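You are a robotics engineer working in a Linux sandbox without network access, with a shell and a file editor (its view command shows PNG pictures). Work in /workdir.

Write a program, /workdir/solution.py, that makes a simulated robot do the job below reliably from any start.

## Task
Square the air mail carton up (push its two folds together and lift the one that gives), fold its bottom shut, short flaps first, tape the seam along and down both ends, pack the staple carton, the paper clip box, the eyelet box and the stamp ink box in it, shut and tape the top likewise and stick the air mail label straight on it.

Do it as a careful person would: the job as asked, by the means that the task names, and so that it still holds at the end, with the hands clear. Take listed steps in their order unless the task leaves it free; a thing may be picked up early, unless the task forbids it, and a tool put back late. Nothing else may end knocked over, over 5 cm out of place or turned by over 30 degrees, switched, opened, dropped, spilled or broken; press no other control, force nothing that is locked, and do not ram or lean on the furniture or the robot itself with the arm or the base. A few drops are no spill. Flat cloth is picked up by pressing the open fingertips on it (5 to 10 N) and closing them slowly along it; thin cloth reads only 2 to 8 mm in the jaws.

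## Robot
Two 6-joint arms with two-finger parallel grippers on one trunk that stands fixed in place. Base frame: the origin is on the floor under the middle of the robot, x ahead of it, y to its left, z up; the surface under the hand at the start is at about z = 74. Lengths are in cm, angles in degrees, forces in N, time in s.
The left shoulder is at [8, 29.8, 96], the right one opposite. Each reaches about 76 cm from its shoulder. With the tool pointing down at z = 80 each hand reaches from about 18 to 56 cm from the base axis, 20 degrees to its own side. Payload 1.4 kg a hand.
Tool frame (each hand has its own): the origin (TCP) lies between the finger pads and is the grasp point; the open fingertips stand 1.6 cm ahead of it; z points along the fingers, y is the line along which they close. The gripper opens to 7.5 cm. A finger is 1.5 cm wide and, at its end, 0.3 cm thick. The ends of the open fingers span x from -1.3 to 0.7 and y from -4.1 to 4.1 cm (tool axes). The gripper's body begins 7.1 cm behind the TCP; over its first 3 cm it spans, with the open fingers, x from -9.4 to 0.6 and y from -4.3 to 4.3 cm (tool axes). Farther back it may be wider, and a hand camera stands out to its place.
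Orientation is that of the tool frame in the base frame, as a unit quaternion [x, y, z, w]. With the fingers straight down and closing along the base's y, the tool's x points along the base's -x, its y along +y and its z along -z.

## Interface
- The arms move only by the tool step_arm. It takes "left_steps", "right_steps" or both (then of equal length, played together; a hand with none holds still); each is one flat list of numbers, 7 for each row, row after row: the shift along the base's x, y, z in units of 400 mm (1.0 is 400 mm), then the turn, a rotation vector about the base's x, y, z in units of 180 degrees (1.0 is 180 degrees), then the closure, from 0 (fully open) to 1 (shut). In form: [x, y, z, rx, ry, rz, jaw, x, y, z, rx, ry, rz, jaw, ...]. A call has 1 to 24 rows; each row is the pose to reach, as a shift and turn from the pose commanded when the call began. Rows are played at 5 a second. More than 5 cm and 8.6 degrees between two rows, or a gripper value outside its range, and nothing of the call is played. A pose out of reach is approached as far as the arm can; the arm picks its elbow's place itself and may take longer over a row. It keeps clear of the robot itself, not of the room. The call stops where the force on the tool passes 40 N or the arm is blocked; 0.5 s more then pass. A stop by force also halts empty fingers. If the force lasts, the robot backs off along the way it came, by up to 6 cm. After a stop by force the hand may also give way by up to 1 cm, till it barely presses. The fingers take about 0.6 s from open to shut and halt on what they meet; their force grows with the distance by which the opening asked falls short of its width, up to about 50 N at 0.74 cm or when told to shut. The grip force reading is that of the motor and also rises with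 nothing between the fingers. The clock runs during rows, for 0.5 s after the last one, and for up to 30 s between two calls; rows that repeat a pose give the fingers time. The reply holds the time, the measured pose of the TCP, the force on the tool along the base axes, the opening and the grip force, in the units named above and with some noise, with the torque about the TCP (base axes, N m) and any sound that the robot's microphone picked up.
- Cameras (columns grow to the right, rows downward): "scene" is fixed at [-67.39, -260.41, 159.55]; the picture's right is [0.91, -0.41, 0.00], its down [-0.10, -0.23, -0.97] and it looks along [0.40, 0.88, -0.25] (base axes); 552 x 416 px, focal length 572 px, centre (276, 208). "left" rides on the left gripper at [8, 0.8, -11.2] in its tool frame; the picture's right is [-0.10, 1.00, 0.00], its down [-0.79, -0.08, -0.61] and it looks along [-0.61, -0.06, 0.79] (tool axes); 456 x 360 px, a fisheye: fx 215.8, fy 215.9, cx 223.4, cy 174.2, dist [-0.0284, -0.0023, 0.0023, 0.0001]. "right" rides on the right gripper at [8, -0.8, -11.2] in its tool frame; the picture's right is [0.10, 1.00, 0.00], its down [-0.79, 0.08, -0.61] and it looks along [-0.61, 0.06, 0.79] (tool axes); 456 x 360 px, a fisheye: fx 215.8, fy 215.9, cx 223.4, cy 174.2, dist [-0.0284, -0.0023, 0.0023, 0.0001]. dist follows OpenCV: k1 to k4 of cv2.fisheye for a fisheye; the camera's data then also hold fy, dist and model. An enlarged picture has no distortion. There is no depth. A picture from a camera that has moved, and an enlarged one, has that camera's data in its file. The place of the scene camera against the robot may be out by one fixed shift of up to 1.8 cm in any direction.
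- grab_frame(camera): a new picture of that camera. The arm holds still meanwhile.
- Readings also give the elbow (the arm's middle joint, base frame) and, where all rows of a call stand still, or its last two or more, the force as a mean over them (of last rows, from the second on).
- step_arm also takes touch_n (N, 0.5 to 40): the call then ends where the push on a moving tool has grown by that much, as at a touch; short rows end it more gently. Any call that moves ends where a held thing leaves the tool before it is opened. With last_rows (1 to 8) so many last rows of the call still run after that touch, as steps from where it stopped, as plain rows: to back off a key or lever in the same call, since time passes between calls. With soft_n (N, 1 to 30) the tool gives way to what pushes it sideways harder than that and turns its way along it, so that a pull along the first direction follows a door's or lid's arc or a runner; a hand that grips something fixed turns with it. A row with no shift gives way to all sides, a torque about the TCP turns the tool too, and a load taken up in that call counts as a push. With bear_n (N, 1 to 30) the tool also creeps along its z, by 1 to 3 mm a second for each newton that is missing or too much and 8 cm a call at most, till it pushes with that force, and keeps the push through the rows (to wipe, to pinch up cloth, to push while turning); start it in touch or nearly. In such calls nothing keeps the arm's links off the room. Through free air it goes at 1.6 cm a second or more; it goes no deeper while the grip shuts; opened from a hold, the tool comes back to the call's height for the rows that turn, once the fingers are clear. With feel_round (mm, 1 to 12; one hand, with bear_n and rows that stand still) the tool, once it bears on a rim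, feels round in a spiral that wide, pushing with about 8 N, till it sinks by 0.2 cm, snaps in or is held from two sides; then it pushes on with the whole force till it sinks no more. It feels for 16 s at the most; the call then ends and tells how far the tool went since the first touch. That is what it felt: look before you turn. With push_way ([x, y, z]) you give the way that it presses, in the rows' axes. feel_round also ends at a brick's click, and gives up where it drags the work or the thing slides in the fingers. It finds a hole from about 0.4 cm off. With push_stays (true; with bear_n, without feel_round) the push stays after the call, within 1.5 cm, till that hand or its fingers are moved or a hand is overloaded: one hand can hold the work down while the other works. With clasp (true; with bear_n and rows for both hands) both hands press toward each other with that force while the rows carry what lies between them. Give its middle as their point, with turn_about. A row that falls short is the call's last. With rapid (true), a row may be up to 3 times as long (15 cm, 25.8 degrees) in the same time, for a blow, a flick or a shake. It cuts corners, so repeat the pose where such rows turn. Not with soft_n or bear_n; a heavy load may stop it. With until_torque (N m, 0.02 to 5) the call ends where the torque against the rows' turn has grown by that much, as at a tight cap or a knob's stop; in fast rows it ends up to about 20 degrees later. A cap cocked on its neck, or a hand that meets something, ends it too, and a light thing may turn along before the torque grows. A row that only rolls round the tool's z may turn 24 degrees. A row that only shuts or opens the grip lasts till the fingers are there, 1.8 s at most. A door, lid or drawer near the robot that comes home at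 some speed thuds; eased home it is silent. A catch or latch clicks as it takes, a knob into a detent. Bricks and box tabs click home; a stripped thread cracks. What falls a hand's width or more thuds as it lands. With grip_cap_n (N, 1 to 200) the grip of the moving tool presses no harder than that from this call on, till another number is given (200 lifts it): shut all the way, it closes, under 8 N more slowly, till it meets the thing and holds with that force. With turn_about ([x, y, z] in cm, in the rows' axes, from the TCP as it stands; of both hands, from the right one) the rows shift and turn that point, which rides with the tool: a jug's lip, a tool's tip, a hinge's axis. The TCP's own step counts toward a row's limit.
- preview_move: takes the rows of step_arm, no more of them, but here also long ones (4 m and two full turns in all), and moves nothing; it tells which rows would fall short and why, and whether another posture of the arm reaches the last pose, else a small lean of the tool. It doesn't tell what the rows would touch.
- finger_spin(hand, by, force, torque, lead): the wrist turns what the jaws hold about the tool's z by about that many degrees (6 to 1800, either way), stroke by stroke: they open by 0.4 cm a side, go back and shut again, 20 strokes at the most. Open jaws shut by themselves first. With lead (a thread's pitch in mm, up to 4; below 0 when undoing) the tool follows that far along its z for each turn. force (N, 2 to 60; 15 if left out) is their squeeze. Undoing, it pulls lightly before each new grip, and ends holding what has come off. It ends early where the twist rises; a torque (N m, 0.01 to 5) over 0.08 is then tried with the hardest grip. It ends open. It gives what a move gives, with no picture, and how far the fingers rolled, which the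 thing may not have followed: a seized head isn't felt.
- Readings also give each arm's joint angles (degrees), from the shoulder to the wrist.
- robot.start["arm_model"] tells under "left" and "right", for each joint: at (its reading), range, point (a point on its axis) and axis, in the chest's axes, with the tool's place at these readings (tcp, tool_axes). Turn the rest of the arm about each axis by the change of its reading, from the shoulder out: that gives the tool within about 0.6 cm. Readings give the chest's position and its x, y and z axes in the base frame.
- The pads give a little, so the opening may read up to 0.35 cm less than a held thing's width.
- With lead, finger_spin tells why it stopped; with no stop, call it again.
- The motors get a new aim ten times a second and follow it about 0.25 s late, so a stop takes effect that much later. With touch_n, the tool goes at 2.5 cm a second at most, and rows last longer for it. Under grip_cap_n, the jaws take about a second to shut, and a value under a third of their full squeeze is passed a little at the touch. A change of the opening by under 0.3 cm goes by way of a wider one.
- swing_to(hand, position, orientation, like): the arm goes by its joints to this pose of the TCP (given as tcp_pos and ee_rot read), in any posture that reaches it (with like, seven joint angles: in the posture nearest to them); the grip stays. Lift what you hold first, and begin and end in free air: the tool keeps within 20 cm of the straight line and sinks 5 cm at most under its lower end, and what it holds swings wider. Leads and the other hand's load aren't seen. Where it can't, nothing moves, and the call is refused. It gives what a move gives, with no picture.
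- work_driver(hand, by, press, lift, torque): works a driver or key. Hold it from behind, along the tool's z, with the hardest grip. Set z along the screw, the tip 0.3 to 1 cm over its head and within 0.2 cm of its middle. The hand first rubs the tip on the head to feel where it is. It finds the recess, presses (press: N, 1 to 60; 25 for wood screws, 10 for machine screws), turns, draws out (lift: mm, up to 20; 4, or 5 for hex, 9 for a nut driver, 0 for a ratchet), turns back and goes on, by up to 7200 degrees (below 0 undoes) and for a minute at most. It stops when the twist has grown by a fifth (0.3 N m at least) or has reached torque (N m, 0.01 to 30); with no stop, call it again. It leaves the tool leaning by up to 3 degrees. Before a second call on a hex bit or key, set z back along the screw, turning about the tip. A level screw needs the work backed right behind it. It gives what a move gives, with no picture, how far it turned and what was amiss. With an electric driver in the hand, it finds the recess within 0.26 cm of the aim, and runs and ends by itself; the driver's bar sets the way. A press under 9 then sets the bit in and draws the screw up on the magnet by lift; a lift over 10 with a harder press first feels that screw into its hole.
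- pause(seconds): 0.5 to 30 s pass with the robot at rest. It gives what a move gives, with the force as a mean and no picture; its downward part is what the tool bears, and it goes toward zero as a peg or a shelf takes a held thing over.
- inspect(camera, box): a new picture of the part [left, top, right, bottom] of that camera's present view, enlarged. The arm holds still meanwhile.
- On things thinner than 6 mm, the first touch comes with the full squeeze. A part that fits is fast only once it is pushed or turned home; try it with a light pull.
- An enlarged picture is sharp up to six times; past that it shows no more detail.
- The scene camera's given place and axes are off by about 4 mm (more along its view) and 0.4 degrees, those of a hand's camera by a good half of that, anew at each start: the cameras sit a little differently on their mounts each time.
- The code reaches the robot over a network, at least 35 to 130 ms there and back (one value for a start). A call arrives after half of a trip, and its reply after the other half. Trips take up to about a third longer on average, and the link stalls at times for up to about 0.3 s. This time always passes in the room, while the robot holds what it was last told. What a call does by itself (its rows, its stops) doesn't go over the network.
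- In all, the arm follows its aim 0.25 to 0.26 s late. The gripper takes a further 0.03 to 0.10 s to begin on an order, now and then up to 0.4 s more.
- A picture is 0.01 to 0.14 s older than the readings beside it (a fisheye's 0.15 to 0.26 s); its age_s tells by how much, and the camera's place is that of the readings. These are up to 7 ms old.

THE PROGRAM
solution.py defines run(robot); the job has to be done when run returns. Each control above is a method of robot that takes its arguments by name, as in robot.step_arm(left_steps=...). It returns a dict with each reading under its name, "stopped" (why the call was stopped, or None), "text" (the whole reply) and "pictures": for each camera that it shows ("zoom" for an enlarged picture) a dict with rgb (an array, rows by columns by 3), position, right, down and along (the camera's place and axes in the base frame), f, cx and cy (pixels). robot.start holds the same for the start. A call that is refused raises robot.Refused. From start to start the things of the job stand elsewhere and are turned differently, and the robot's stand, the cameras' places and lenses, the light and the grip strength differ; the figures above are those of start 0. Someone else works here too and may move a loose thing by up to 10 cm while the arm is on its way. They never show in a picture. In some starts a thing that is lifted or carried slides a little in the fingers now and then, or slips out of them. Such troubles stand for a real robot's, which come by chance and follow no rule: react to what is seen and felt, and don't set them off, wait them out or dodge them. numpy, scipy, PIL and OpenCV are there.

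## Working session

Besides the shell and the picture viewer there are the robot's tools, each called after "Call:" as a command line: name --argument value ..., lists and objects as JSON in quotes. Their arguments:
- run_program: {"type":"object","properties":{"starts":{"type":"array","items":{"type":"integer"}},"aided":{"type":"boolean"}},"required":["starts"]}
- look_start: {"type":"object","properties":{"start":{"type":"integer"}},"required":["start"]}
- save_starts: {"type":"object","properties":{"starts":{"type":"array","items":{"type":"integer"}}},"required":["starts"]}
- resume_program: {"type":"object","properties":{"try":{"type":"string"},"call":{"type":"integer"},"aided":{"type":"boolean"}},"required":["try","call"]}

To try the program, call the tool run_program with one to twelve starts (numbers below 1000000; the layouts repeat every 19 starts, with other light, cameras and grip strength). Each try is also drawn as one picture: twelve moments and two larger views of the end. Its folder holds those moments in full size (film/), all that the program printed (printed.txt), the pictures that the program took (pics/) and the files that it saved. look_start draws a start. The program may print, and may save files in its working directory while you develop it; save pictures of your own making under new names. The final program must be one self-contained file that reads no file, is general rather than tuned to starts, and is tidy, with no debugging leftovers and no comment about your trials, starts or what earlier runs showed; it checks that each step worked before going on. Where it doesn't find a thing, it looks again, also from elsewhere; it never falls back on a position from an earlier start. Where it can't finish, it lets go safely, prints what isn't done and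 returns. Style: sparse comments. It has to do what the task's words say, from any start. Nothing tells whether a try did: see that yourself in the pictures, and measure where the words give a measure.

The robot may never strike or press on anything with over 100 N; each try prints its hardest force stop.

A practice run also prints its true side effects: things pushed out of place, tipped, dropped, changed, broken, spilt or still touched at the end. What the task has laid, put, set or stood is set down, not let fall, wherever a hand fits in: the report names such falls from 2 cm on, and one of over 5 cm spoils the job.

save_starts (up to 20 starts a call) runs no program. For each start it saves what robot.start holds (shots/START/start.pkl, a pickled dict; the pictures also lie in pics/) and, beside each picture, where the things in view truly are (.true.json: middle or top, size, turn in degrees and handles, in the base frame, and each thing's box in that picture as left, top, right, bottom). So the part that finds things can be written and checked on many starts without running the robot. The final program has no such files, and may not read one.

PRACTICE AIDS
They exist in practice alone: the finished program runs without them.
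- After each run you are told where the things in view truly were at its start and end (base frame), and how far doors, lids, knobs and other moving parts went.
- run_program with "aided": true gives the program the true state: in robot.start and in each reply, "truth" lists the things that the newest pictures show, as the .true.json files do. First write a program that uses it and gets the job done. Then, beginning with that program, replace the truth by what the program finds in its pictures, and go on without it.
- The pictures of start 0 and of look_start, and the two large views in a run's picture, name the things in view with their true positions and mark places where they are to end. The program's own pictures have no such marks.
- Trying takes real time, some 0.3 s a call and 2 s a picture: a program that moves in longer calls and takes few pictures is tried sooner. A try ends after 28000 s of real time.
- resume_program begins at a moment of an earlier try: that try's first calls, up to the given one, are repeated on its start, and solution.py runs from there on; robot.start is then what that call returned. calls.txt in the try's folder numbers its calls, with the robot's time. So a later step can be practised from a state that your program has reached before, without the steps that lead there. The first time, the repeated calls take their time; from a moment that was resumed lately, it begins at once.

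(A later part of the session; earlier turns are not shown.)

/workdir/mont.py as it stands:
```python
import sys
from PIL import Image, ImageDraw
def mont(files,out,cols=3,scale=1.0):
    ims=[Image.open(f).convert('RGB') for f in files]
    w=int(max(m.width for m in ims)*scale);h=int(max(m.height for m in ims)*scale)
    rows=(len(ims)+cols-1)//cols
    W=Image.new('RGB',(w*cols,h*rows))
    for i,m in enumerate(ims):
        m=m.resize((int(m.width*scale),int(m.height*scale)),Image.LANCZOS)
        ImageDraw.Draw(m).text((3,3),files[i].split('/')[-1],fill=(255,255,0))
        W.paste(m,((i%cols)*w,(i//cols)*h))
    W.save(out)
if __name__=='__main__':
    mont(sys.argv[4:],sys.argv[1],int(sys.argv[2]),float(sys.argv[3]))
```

Call:
run_program --starts '[4,23,42]' --aided true

```text
start 4: the program ran to its end; ended at 18 s after 13 calls; force stops 0; side effects: none; picture: runs/006_start4/film.png
truly, at the start (base frame, cm): staple carton middle [28.8, 49.4, 75.5], turned -51.0 degrees; air mail carton inside top [35.5, 17.0, 81.3], turned -90.0 degrees; paper clip box middle [38.0, 52.9, 75.2], turned 113.0 degrees; eyelet box middle [51.8, 34.5, 75.4], turned 41.0 degrees; stamp ink box middle [52.1, 46.6, 75.7], turned -137.0 degrees; air mail label middle [53.5, -35.0, 81.5], turned -90.0 degrees; air mail carton back bottom flap middle [31.4, 3.0, 75.1], turned to 0.0 degrees (shut 90.0, open 0.0); air mail carton right bottom flap middle [31.8, -0.5, 74.4], turned to -0.0 degrees (shut 90.0, open 0.0); air mail carton back wall middle [40.0, 3.0, 75.1], turned to 178.0 degrees (shut 90.0, open 0.0); air mail carton front bottom flap middle [31.4, 17.0, 74.2], turned to 0.0 degrees (shut 90.0, open 0.0); air mail carton right wall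 middle [40.0, -0.5, 74.4], turned to 2.0 degrees (shut 90.0, open 0.0); air mail carton left bottom flap middle [31.8, 20.5, 74.8], turned to 0.0 degrees (shut 90.0, open 0.0); air mail carton left wall middle [40.0, 20.5, 74.8], turned to 2.0 degrees (shut 90.0, open 0.0); air mail carton back top flap middle [48.6, 3.0, 75.1], turned to 0.0 degrees (shut 90.0, open 0.0); air mail carton front top flap middle [48.6, 17.0, 74.2], turned to 0.0 degrees (shut 90.0, open 0.0); air mail carton left top flap middle [48.2, 20.5, 74.8], turned to 0.0 degrees (shut 90.0, open 0.0)
truly, at the end (base frame, cm): staple carton middle [28.8, 49.4, 75.5], turned -51.0 degrees; air mail carton inside top [35.5, 17.0, 81.3], turned -90.0 degrees; paper clip box middle [38.0, 52.9, 75.2], turned 113.0 degrees; eyelet box middle [51.8, 34.5, 75.4], turned 41.0 degrees; stamp ink box middle [52.1, 46.6, 75.7], turned -137.0 degrees; air mail label middle [53.5, -35.0, 81.5], turned -90.0 degrees; blue tape gun middle [39.9, -21.6, 76.9], turned 10.0 degrees; label feeder middle [56.1, -35.0, 77.7], turned -90.0 degrees; air mail carton left bottom flap middle [31.8, 20.5, 74.8], turned to 0.0 degrees (shut 90.0, open 0.0)
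truly, parts that move: air mail carton back bottom flap turns from 90 (shut) to 0 (open) degrees: 0 at the start, 0 to 0 on the way, 0 at the end; air mail carton right bottom flap turns from 90 (shut) to 0 (open) degrees: -0 at the start, -0 to -0 on the way, -0 at the end; air mail carton back wall turns from 90 (shut) to 0 (open) degrees: 178 at the start, 178 to 178 on the way, 178 at the end; air mail carton front bottom flap turns from 90 (shut) to 0 (open) degrees: 0 at the start, 0 to 0 on the way, 0 at the end; air mail carton right wall turns from 90 (shut) to 0 (open) degrees: 2 at the start, 2 to 2 on the way, 2 at the end; air mail carton left bottom flap turns from 90 (shut) to 0 (open) degrees: 0 at the start, 0 to 0 on the way, 0 at the end; air mail carton left wall turns from 90 (shut) to 0 (open) degrees: 2 at the start, 2 to 2 on the way, 2 at the end; air mail carton back top flap turns from 90 (shut) to 0 (open) degrees: 0 at the start, 0 to 0 on the way, 0 at the end

start 23: the program ran to its end; ended at 57 s after 36 calls; force stops 1, the hardest at 40 N; side effects: air carton right is still touched; air carton left is still touched; picture: runs/006_start23/film.png
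truly, at the start (base frame, cm): staple carton middle [28.8, 49.4, 75.5], turned -51.0 degrees; air mail carton inside top [35.5, 17.0, 81.3], turned -90.0 degrees; paper clip box middle [38.0, 52.9, 75.2], turned 113.0 degrees; eyelet box middle [51.8, 34.5, 75.4], turned 41.0 degrees; stamp ink box middle [52.1, 46.6, 75.7], turned -137.0 degrees; air mail label middle [53.5, -35.0, 81.5], turned -90.0 degrees; air mail carton back bottom flap middle [31.4, 3.0, 75.1], turned to 0.0 degrees (shut 90.0, open 0.0); air mail carton right bottom flap middle [31.8, -0.5, 74.4], turned to -0.0 degrees (shut 90.0, open 0.0); air mail carton back wall middle [40.0, 3.0, 75.1], turned to 178.0 degrees (shut 90.0, open 0.0); air mail carton left bottom flap middle [31.8, 20.5, 74.8], turned to 0.0 degrees (shut 90.0, open 0.0); air mail carton right wall middle [40.0, -0.5, 74.4], turned to 2.0 degrees (shut 90.0, open 0.0); air mail carton front bottom flap middle [31.4, 17.0, 74.2], turned to 0.0 degrees (shut 90.0, open 0.0); air mail carton left wall middle [40.0, 20.5, 74.8], turned to 2.0 degrees (shut 90.0, open 0.0); air mail carton back top flap middle [48.6, 3.0, 75.1], turned to 0.0 degrees (shut 90.0, open 0.0); air mail carton front top flap middle [48.6, 17.0, 74.2], turned to 0.0 degrees (shut 90.0, open 0.0); air mail carton left top flap middle [48.2, 20.5, 74.8], turned to 0.0 degrees (shut 90.0, open 0.0)
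truly, at the end (base frame, cm): air mail carton middle [40.7, 18.7, 74.3], turned -94.0 degrees; staple carton middle [28.8, 49.4, 75.5], turned -51.0 degrees; paper clip box middle [38.0, 52.9, 75.2], turned 113.0 degrees; eyelet box middle [51.8, 34.5, 75.4], turned 41.0 degrees; air mail label middle [53.5, -35.0, 81.5], turned -90.0 degrees; air mail carton right wall middle [39.8, 7.7, 81.7], turned to 86.0 degrees (shut 90.0, open 0.0); air mail carton left wall middle [41.4, 29.0, 81.4], turned to 86.0 degrees (shut 90.0, open 0.0); air mail carton right top flap middle [48.1, 7.1, 81.7], turned to -0.0 degrees (shut 90.0, open 0.0); air mail carton right bottom flap middle [31.6, 8.3, 81.7], turned to -0.0 degrees (shut 90.0, open 0.0); air mail carton left bottom flap middle [33.2, 29.6, 81.4], turned to -0.0 degrees (shut 90.0, open 0.0); air mail carton left top flap middle [49.7, 28.3, 81.4], turned to 1.4 degrees (shut 90.0, open 0.0); air mail carton back wall middle [40.6, 18.0, 88.7], turned to 94.0 degrees (shut 90.0, open 0.0); air mail carton front bottom flap middle [32.1, 19.3, 74.4], turned to 0.2 degrees (shut 90.0, open 0.0); air mail carton front top flap middle [49.3, 18.0, 74.4], turned to 0.4 degrees (shut 90.0, open 0.0); air mail carton back top flap middle [49.2, 17.3, 88.7], turned to 0.0 degrees (shut 90.0, open 0.0); air mail carton back bottom flap middle [32.0, 18.6, 88.7], turned to -0.0 degrees (shut 90.0, open 0.0)
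truly, parts that move: air mail carton back bottom flap turns from 90 (shut) to 0 (open) degrees: 0 at the start, 0 to 0 on the way, -0 at the end; air mail carton right bottom flap turns from 90 (shut) to 0 (open) degrees: -0 at the start, -0 to -0 on the way, -0 at the end; air mail carton back wall turns from 90 (shut) to 0 (open) degrees: 178 at the start, 83.6 to 178 on the way, 94 at the end; air mail carton left bottom flap turns from 90 (shut) to 0 (open) degrees: 0 at the start, 0 to 0 on the way, -0 at the end; air mail carton right wall turns from 90 (shut) to 0 (open) degrees: 2 at the start, 2 to 96.4 on the way, 86 at the end; air mail carton front bottom flap turns from 90 (shut) to 0 (open) degrees: 0 at the start, 0 to 0.2 on the way, 0.2 at the end; air mail carton left wall turns from 90 (shut) to 0 (open) degrees: 2 at the start, 2 to 96.5 on the way, 86 at the end; air mail carton back top flap turns from 90 (shut) to 0 (open) degrees: 0 at the start, 0 to 0 on the way, 0 at the end

start 42: the program ran to its end; ended at 63 s after 36 calls; force stops 0; side effects: air carton is still touched; picture: runs/006_start42/film.png
truly, at the start (base frame, cm): staple carton middle [28.8, 49.4, 75.5], turned -51.0 degrees; air mail carton inside top [35.5, 17.0, 81.3], turned -90.0 degrees; paper clip box middle [38.0, 52.9, 75.2], turned 113.0 degrees; eyelet box middle [51.8, 34.5, 75.4], turned 41.0 degrees; stamp ink box middle [52.1, 46.6, 75.7], turned -137.0 degrees; air mail label middle [53.5, -35.0, 81.5], turned -90.0 degrees; air mail carton back bottom flap middle [31.4, 3.0, 75.1], turned to 0.0 degrees (shut 90.0, open 0.0); air mail carton right bottom flap middle [31.8, -0.5, 74.4], turned to -0.0 degrees (shut 90.0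, open 0.0); air mail carton back wall middle [40.0, 3.0, 75.1], turned to 178.0 degrees (shut 90.0, open 0.0); air mail carton left bottom flap middle [31.8, 20.5, 74.8], turned to 0.0 degrees (shut 90.0, open 0.0); air mail carton right wall middle [40.0, -0.5, 74.4], turned to 2.0 degrees (shut 90.0, open 0.0); air mail carton left wall middle [40.0, 20.5, 74.8], turned to 2.0 degrees (shut 90.0, open 0.0); air mail carton front bottom flap middle [31.4, 17.0, 74.2], turned to 0.0 degrees (shut 90.0, open 0.0); air mail carton left top flap middle [48.2, 20.5, 74.8], turned to 0.0 degrees (shut 90.0, open 0.0); air mail carton back top flap middle [48.6, 3.0, 75.1], turned to 0.0 degrees (shut 90.0, open 0.0); blue tape gun middle [39.9, -21.6, 76.9], turned 10.0 degrees
truly, at the end (base frame, cm): staple carton middle [28.8, 49.4, 75.5], turned -51.0 degrees; air mail carton inside top [35.4, 12.4, 81.3], turned -91.0 degrees; paper clip box middle [38.0, 52.9, 75.2], turned 113.0 degrees; eyelet box middle [51.8, 34.5, 75.4], turned 41.0 degrees; air mail label middle [53.5, -35.0, 81.5], turned -90.0 degrees; air mail carton left wall middle [40.0, 15.8, 74.8], turned to 2.0 degrees (shut 90.0, open 0.0); air mail carton right wall middle [39.5, -5.2, 74.4], turned to 2.0 degrees (shut 90.0, open 0.0); air mail carton left top flap middle [48.2, 15.6, 74.8], turned to 0.0 degrees (shut 90.0, open 0.0); air mail carton back wall middle [39.5, -1.7, 75.1], turned to 178.0 degrees (shut 90.0, open 0.0); air mail carton left bottom flap middle [31.7, 16.0, 74.8], turned to 0.0 degrees (shut 90.0, open 0.0); air mail carton back top flap middle [48.2, -1.9, 75.1], turned to 0.0 degrees (shut 90.0, open 0.0); air mail carton right bottom flap middle [31.2, -5.0,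 74.4], turned to -0.0 degrees (shut 90.0, open 0.0); air mail carton back bottom flap middle [30.9, -1.5, 75.1], turned to 0.0 degrees (shut 90.0, open 0.0); air mail carton front bottom flap middle [31.3, 12.5, 74.2], turned to 0.0 degrees (shut 90.0, open 0.0); blue tape gun middle [39.8, -22.1, 76.9], turned 8.0 degrees; label feeder middle [56.1, -35.0, 77.7], turned -90.0 degrees
truly, parts that move: air mail carton back bottom flap turns from 90 (shut) to 0 (open) degrees: 0 at the start, 0 to 0 on the way, 0 at the end; air mail carton right bottom flap turns from 90 (shut) to 0 (open) degrees: -0 at the start, -0 to -0 on the way, -0 at the end; air mail carton back wall turns from 90 (shut) to 0 (open) degrees: 178 at the start, 178 to 178 on the way, 178 at the end; air mail carton left bottom flap turns from 90 (shut) to 0 (open) degrees: 0 at the start, 0 to 0 on the way, 0 at the end; air mail carton right wall turns from 90 (shut) to 0 (open) degrees: 2 at the start, 2 to 2 on the way, 2 at the end; air mail carton left wall turns from 90 (shut) to 0 (open) degrees: 2 at the start, 2 to 2 on the way, 2 at the end; air mail carton front bottom flap turns from 90 (shut) to 0 (open) degrees: 0 at the start, 0 to 0 on the way, 0 at the end; air mail carton left top flap turns from 90 (shut) to 0 (open) degrees: 0 at the start, 0 to 0 on the way, 0 at the end
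```

```bash
cd /workdir; cat runs/006*/log.txt | sed 's/ba[tb]ofl=-\?0 //g; s/\(fr\|le\|ri\)[tb]ofl=-\?0 //g; s/| carton .None.*//' | cut -c1-230; python3 mont.py pics/m.png 3 1.2 runs/006*t4/s_*z.png;  python3 mont.py pics/m2.png 4 .8 runs/006*t23/s_*.png runs/006*t42/s_*.png
```

```text
   [3 step_arm] STOP stopped in row 10 (right hand): the force on the tool changed by as much as was asked; the commanded pose now lies on the row's line, as far along as 
      bawa=178 lewa=2 riwa=2 | inside [35.7, 19.6, 81.4] -91.0 
   [7 step_arm] STOP stopped in row 10 (left hand): the force on the tool changed by as much as was asked; the commanded pose now lies on the row's line, as far along as t
[7] t=13 w=13 table | l p[39.87 32.62 75.37] e[-0.13  0.1   0.01] r[ 1.5 -0.7 -0. ] F[-0.3 -0.4  1.3] w0.00
   [9 step_arm] STOP stopped in row 9 (right hand): the force on the tool changed by as much as was asked; the commanded pose now lies on the row's line, as far along as t
[9] t=16 w=17 table | r p[40.48 -7.15 75.67] e[0.48 0.17 0.01] r[-0.7 -0.  -1.1] F[ 0.8 -0.2  0.3] w0.00
      bawa=178 lewa=2 riwa=2 | inside [35.7, 19.9, 81.3] -91.0 
[12] t=19 w=21  | l p[39.96 32.24 75.37] e[-0.04  0.92 -0.14] r[ 1.8 -0.6  0.7] F[0.6 3.4 2.2] w0.00 | r p[39.81 -6.46 75.86] e[-0.19 -0.34 -0.4 ] r[-1.   1.1 -0.9] F[-0.1 -0.4 -0.6] w0.00
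      bawa=178 lewa=2 riwa=2 | inside [35.7, 19.9, 81.3] -91.0 
[13] t=20 w=23  | l p[40.13 31.27 75.45] e[ 0.13  1.15 -0.06] r[ 2.4 -1.1  0.5] F[1.8 4.5 2.1] w0.00 | r p[40.15 -5.39 76.2 ] e[ 0.15 -0.47 -0.06] r[-1.2  0.7 -1. ] F[-1.3 -1.1 -0.4] w0.00
      bawa=178 lewa=2 riwa=2 | inside [35.7, 19.8, 81.3] -91.0 
[14] t=22 w=25  | l p[40.2  31.09 75.42] e[ 0.2   2.17 -0.09] r[ 3.8 -1.1  0.8] F[0.9 7.9 4.9] w0.00 | r p[40.31 -5.23 76.01] e[ 0.31 -1.51 -0.25] r[-3.3  0.2 -1.7] F[-1.2 -4.2  0.3] w0.00
      bawa=178 lewa=2 riwa=2 | inside [35.8, 19.8, 81.4] -91.0 
[15] t=24 w=28  | l p[40.22 30.9  75.45] e[ 0.22  3.18 -0.06] r[ 6.1 -1.3  0.8] F[ 0.6 10.1  4.8] w0.00 | r p[40.28 -5.1  75.99] e[ 0.28 -2.58 -0.27] r[-5.2  0.5 -2.4] F[-1.9 -7.9  2.5] w0.00
      bawa=178 lewa=2 riwa=2 | inside [35.8, 19.8, 81.4] -91.0 
[16] t=25 w=31  | l p[40.31 30.69 75.44] e[ 0.31  4.17 -0.07] r[ 8.5 -1.6  0.9] F[ 0.1 12.5  6.7] w0.00 | r p[40.26 -4.98 75.74] e[ 0.26 -3.66 -0.52] r[-6.7  1.  -2.8] F[ -1.6 -10.7   4.4] w0.00
      bawa=178 lewa=2 riwa=2 | inside [35.8, 19.7, 81.4] -91.0 
[17] t=27 w=35  | l p[40.33 30.5  75.43] e[ 0.33  5.18 -0.08] r[10.6 -1.7  1. ] F[-0.4 15.7  8.8] w0.00 | r p[40.28 -4.82 75.74] e[ 0.28 -4.7  -0.52] r[-9.   1.8 -3. ] F[ -2.8 -14.3   7. ] w0.00
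      bawa=178 lewa=2 riwa=2 | inside [35.8, 19.7, 81.4] -91.0 
[18] t=28 w=38  | l p[40.4  30.34 75.42] e[ 0.4   6.22 -0.09] r[12.9 -1.8  1.2] F[-0.8 17.8 10.4] w0.00 | r p[40.26 -4.72 75.75] e[ 0.26 -5.8  -0.51] r[-10.7   2.2  -3.6] F[ -2.  -17.4   9. ] w0.00
      bawa=178 lewa=2 riwa=2 | inside [35.8, 19.7, 81.4] -91.0 
[19] t=30 w=40  | l p[40.42 30.14 75.45] e[ 0.42  7.22 -0.06] r[15.4 -1.9  1.3] F[-0.6 20.5 10.6] w0.00 | r p[40.28 -4.59 75.78] e[ 0.28 -6.87 -0.48] r[-13.1   2.8  -4. ] F[ -2.5 -19.2  10.7] w0.00
      bawa=178 lewa=2 riwa=2 | inside [35.8, 19.7, 81.4] -91.0 
[40.0, 9.1, 74.3]
[21] t=34 w=49 50 | l p[40.96 28.86 75.51] e[ 0.96  5.94 -0.  ] r[13.9 -3.2  1. ] F[-0.7 15.1  8.6] w0.00 | r p[39.69 -5.46 82.97] e[-0.31 -5.29 -2.6 ] r[-11.7   2.9  -3.2] F[ -1.4 -11.6   1.4] w0.00
      bawa=178 lewa=2 riwa=2 | inside [36.2, 20.2, 83.4] -94.0 
[23] t=36 w=55 70 | l p[40.96 28.87 75.5 ] e[ 0.96  5.95 -0.01] r[13.9 -3.2  1. ] F[-0.3 16.9  8. ] w0.00 | r p[39.69 -4.47 85.64] e[-0.31 -8.21 -2.19] r[-17.1   3.4  -4. ] F[ -1.7 -19.    4.5] w0.00
      bawa=178 lewa=2 riwa=2 | inside [36.2, 20.9, 84.0] -94.0 | carton [[40.5, 18.6, 77.1], -94.0, 16]
[25] t=39 w=59 90 | l p[40.96 28.88 75.49] e[ 0.96  5.96 -0.02] r[13.9 -3.2  1. ] F[-0.3 15.3  7.7] w0.00 | r p[39.95 -3.93 86.05] e[ -0.05 -12.11  -2.56] r[-25.2   3.9  -4.5] F[ -3.  -25.5   6.2] w0.00
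      bawa=178 lewa=2 riwa=2 | inside [36.2, 20.9, 84.1] -93.0 | carton [[40.5, 18.6, 77.2], -93.0, 17]
[27] t=40 w=61  | l p[40.97 28.88 75.49] e[ 0.97  5.96 -0.02] r[13.9 -3.2  1. ] F[-0.5 15.8  8.2] w0.00 | r p[39.95 -3.92 86.06] e[ -0.05 -12.1   -2.55] r[-25.1   3.9  -4.5] F[ -2.4 -25.7   6.6] w0.00
      bawa=178 lewa=2 riwa=2 | inside [36.2, 21.0, 84.1] -93.0 | carton [[40.5, 18.6, 77.2], -93.0, 17]
      bawa=178 lewa=2 riwa=2 | inside [36.0, 20.5, 83.7] -95.0 
[30] t=45 w=71  | l p[40.98 28.95 75.48] e[ 0.98  6.03 -0.03] r[14.1 -3.2  1. ] F[-0.6 16.8  9.6] w0.00 | r p[39.91 -2.78 83.44] e[ -0.09 -14.96  -3.17] r[-33.    4.1  -4.1] F[ -0.2 -24.5  11.4] w0.00
      bawa=145 lewa=35 riwa=35 | inside [36.0, 18.5, 81.4] -94.0 
   [31 step_arm] STOP stopped in row 4 (left hand): the force on the tool passed its limit at 40 N (the readings are from after the stop); the commanded pose is now the mea
   [31 step_arm] stops so far: 1, the hardest at 40 N
      bawa=100 letofl=1 lewa=80 riwa=80 | inside [36.0, 17.2, 81.5] -94.0 | carton [[40.5, 16.8, 74.3], -94.0, 1]
   [33 step_arm] right hand out of reach, approached as far as the arm can: row 12 (row 12: the arm can't take that pose from this posture; short by 1.2 cm and 0.0 degrees)
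   [33 step_arm] stops so far: 1, the hardest at 40 N
[33] t=49 w=81  | l p[41.31 30.06 75.64] e[1.31 7.14 0.13] r[14.5 -3.8  2.5] F[0.  8.  3.1] w0.04 | r p[40.67  8.27 86.56] e[0. 0. 0.] r[0. 0. 0.] F[  0.9 -12.2   7.1] w0.00
      bawa=84 letofl=2 lewa=96 riwa=96 | inside [36.2, 17.6, 81.4] -94.0 | carton [[40.7, 17.3, 74.2], -94.0, 0]
   [34 step_arm] stops so far: 1, the hardest at 40 N
      bawa=94 letofl=1 lewa=86 riwa=86 | inside [36.2, 19.2, 81.5] -94.0 | carton [[40.7, 18.7, 74.3], -94.0, 1]
   [36 pause] stops so far: 1, the hardest at 40 N
      bawa=94 letofl=1 lewa=86 riwa=86 | inside [36.2, 19.1, 81.5] -94.0 | carton [[40.7, 18.7, 74.3], -94.0, 1]
top 5.94 [ 44.79 -21.2   97.41]
[2] t=4 w=4 top | r p[ 44.57 -20.98  97.83] e[-0.22  0.22  0.42] r[-0.2 -0.3 -0.4] F[-2.7 -1.4 -1.8] w7.50
head -32.49 [ 57.33 -17.2   90.88]
mid 25.78 [ 42.06 -21.2   87.84]
[4] t=5 w=7 mid | r p[ 42.06 -21.35  87.72] e[ 0.   -0.15 -0.12] r[-0.6  0.4 -0.2] F[ 1.   0.5 -0.6] w7.50
fromright 23.38 [ 49.1  -24.54  90.41]
[6] t=8 w=11 fromright | r p[ 49.07 -24.43  90.65] e[-0.03  0.11  0.24] r[-0.4 -0.7 -0.3] F[-1.4  0.3 -0.4] w7.50
   [8 step_arm] right hand out of reach, approached as far as the arm can: row 11 (row 11: joint 4 at its end (1 is at the shoulder); short by 0.6 cm and 3.0 degrees)
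fromleft 16.85 [ 48.67 -13.55  88.83]
[9] t=14 w=17 fromleft | r p[ 48.6  -13.55  89.18] e[-0.07 -0.    0.35] r[ 0.6  0.4 -0. ] F[1.2 0.4 0.2] w7.50
fromleftlow 7.94 [ 48.6  -12.19  86.81]
[11] t=15 w=19 fromleftlow | r p[ 48.57 -11.99  86.98] e[-0.03  0.2   0.17] r[ 0.8  0.4 -0.3] F[-3.4 -1.4 -0.4] w7.50
-9.34
-79.28
   [1 step_arm] left hand out of reach, approached as far as the arm can: row 7 (row 7: joint 4 at its end (1 is at the shoulder); short by 1.0 cm and 5.0 degrees)
   [3 step_arm] STOP stopped in row 9 (right hand): the force on the tool changed by as much as was asked; the commanded pose now lies on the row's line, as far along as t
      bawa=178 lewa=2 riwa=2 | inside [35.4, 19.5, 81.4] -90.0 
   [7 step_arm] STOP stopped in row 10 (left hand): the force on the tool changed by as much as was asked; the commanded pose now lies on the row's line, as far along as t
[7] t=13 w=13 table | l p[40.15 33.12 75.09] e[0.15 0.39 0.01] r[ 0.8 -0.7  0.1] F[-0.8 -0.5  0.9] w0.00
   [9 step_arm] STOP stopped in row 4 (right hand): the force on the tool changed by as much as was asked; the commanded pose now lies on the row's line, as far along as t
[9] t=16 w=16 table | r p[40.51 -7.6  78.3 ] e[ 0.51  0.13 -0.  ] r[ 0.1 -0.4 -0.7] F[ 0.6 -0.6  2.6] w0.00
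      bawa=178 lewa=2 riwa=2 | inside [35.5, 19.7, 81.3] -90.0 
[12] t=18 w=19  | l p[40.13 32.72 75.11] e[ 0.13  1.19 -0.12] r[ 1.2 -0.8  0.5] F[1.8 2.9 1.4] w0.00 | r p[40.02 -6.73 78.42] e[ 0.02 -0.2  -0.48] r[-0.2  0.9 -0.6] F[-0.6 -0.1 -0.6] w0.00
      bawa=178 lewa=2 riwa=2 | inside [35.5, 19.7, 81.3] -90.0 
[13] t=20 w=22  | l p[40.28 31.67 75.12] e[ 0.28  1.34 -0.11] r[ 1.5 -0.8  0.5] F[1.9 4.3 2. ] w0.00 | r p[39.99 -5.54 78.56] e[-0.01 -0.21 -0.34] r[-0.2  0.9 -0.6] F[-1.2 -0.3 -0. ] w0.00
      bawa=178 lewa=2 riwa=2 | inside [35.5, 19.6, 81.3] -90.0 
[14] t=22 w=25  | l p[40.43 30.57 75.12] e[ 0.43  1.44 -0.11] r[ 1.7 -0.9  0.8] F[1.6 4.9 3. ] w0.00 | r p[40.07 -4.36 78.78] e[ 0.07 -0.23 -0.12] r[-0.1  0.5 -0.6] F[-1.3 -0.5  0.2] w0.00
      bawa=178 lewa=2 riwa=2 | inside [35.6, 18.7, 81.3] -91.0 
[15] t=23 w=27  | l p[40.45 29.37 75.17] e[ 0.45  1.44 -0.06] r[ 1.8 -1.2  0.7] F[1.8 4.2 2.1] w0.00 | r p[40.07 -3.11 79.02] e[ 0.07 -0.18  0.12] r[-0.1  0.5 -0.6] F[-1.  -0.4  0.2] w0.00
      bawa=178 lewa=2 riwa=2 | inside [35.5, 17.5, 81.3] -91.0 
[16] t=25 w=29  | l p[40.52 28.21 75.19] e[ 0.52  1.48 -0.04] r[ 1.8 -1.1  0.8] F[1.3 5.  3. ] w0.00 | r p[40.28 -1.85 79.28] e[ 0.28 -0.12  0.38] r[-0.   0.  -0.6] F[-1.5 -0.9  1.1] w0.00
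      bawa=178 lewa=2 riwa=2 | inside [35.5, 16.5, 81.4] -91.0 
[17] t=27 w=32  | l p[40.59 26.84 75.2 ] e[ 0.59  1.31 -0.03] r[ 1.6 -1.1  0.9] F[1.8 5.  3.1] w0.00 | r p[40.23 -0.79 79.29] e[ 0.23 -0.26  0.39] r[-0.   0.  -0.6] F[-1.6 -0.8  0.3] w0.00
      bawa=178 lewa=2 riwa=2 | inside [35.5, 15.1, 81.3] -92.0 
[18] t=28 w=35  | l p[40.6  25.68 75.24] e[0.6  1.35 0.01] r[ 1.7 -1.3  0.8] F[1.8 4.7 2.1] w0.00 | r p[40.28  0.57 79.22] e[ 0.28 -0.1   0.32] r[-0.   0.1 -0.6] F[-1.6 -1.   0.6] w0.00
      bawa=178 lewa=2 riwa=2 | inside [35.5, 14.0, 81.3] -92.0 
[19] t=30 w=37  | l p[40.64 24.53 75.24] e[0.64 1.4  0.01] r[ 1.6 -1.2  0.9] F[1.9 5.2 3. ] w0.00 | r p[40.22  1.7  79.28] e[ 0.22 -0.17  0.38] r[-0.1  0.1 -0.5] F[-1.8 -0.8  0.8] w0.00
      bawa=178 lewa=2 riwa=2 | inside [35.5, 12.9, 81.3] -92.0 
[39.7, 2.2, 74.3]
[21] t=35 w=47 50 | l p[40.62 24.33 75.25] e[0.62 1.2  0.02] r[ 1.5 -1.3  0.7] F[1.5 4.  2.2] w0.00 | r p[39.74 -7.6  84.55] e[ 0.04 -0.22 -0.74] r[ 0.1  0.7 -0.7] F[-1.7 -0.3 -1.7] w0.00
      bawa=178 lewa=2 riwa=2 | inside [35.5, 12.7, 81.3] -92.0 
[23] t=38 w=51 70 | l p[40.61 24.3  75.25] e[0.61 1.17 0.02] r[ 1.5 -1.2  0.6] F[1.5 3.3 1.8] w0.00 | r p[39.71 -3.69 86.75] e[ 0.01 -0.22 -0.79] r[-0.4  1.4 -0.6] F[-0.4  0.1 -0.9] w0.00
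      bawa=178 lewa=2 riwa=2 | inside [35.5, 12.6, 81.3] -92.0 
[25] t=40 w=56 90 | l p[40.6  24.28 75.23] e[0.6  1.15 0.  ] r[ 1.5 -1.2  0.6] F[1.5 2.7 2.7] w0.00 | r p[39.95  0.76 88.65] e[ 0.25 -0.21  0.32] r[-0.1  0.1 -0.6] F[-0.9 -0.6  1. ] w0.00
      bawa=178 lewa=2 riwa=2 | inside [35.5, 12.6, 81.3] -92.0 
[27] t=41 w=58  | l p[40.6  24.28 75.23] e[0.6  1.15 0.  ] r[ 1.5 -1.2  0.6] F[1.1 2.6 1.8] w0.00 | r p[39.94  0.77 88.66] e[ 0.24 -0.2   0.33] r[-0.1  0.1 -0.5] F[-1.6 -0.7 -0.1] w0.00
      bawa=178 lewa=2 riwa=2 | inside [35.5, 12.6, 81.3] -92.0 
      bawa=178 lewa=2 riwa=2 | inside [35.5, 12.6, 81.3] -91.0 
[30] t=46 w=66  | l p[40.58 24.23 75.23] e[0.58 1.1  0.  ] r[ 1.4 -1.3  0.5] F[1.4 2.2 2. ] w0.00 | r p[39.87  4.75 86.43] e[ 0.17 -0.22  0.1 ] r[-0.2  0.2 -0.5] F[-2.4 -0.4  0. ] w0.00
      bawa=178 lewa=2 riwa=2 | inside [35.5, 12.6, 81.3] -91.0 
      bawa=178 lewa=2 riwa=2 | inside [35.5, 12.5, 81.3] -91.0 
[33] t=53 w=77  | l p[40.58 24.15 75.24] e[0.58 1.02 0.01] r[ 1.4 -1.3  0.5] F[0.7 2.8 1.1] w0.00 | r p[39.9   8.73 84.66] e[ 0.2  -0.24  0.33] r[-0.2  0.1 -0.5] F[-2.1 -1.1  0.2] w0.00
      bawa=178 lewa=2 riwa=2 | inside [35.4, 12.5, 81.3] -91.0 
      bawa=178 lewa=2 riwa=2 | inside [35.4, 12.5, 81.3] -91.0 
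      bawa=178 lewa=2 riwa=2 | inside [35.4, 12.4, 81.3] -91.0 
```

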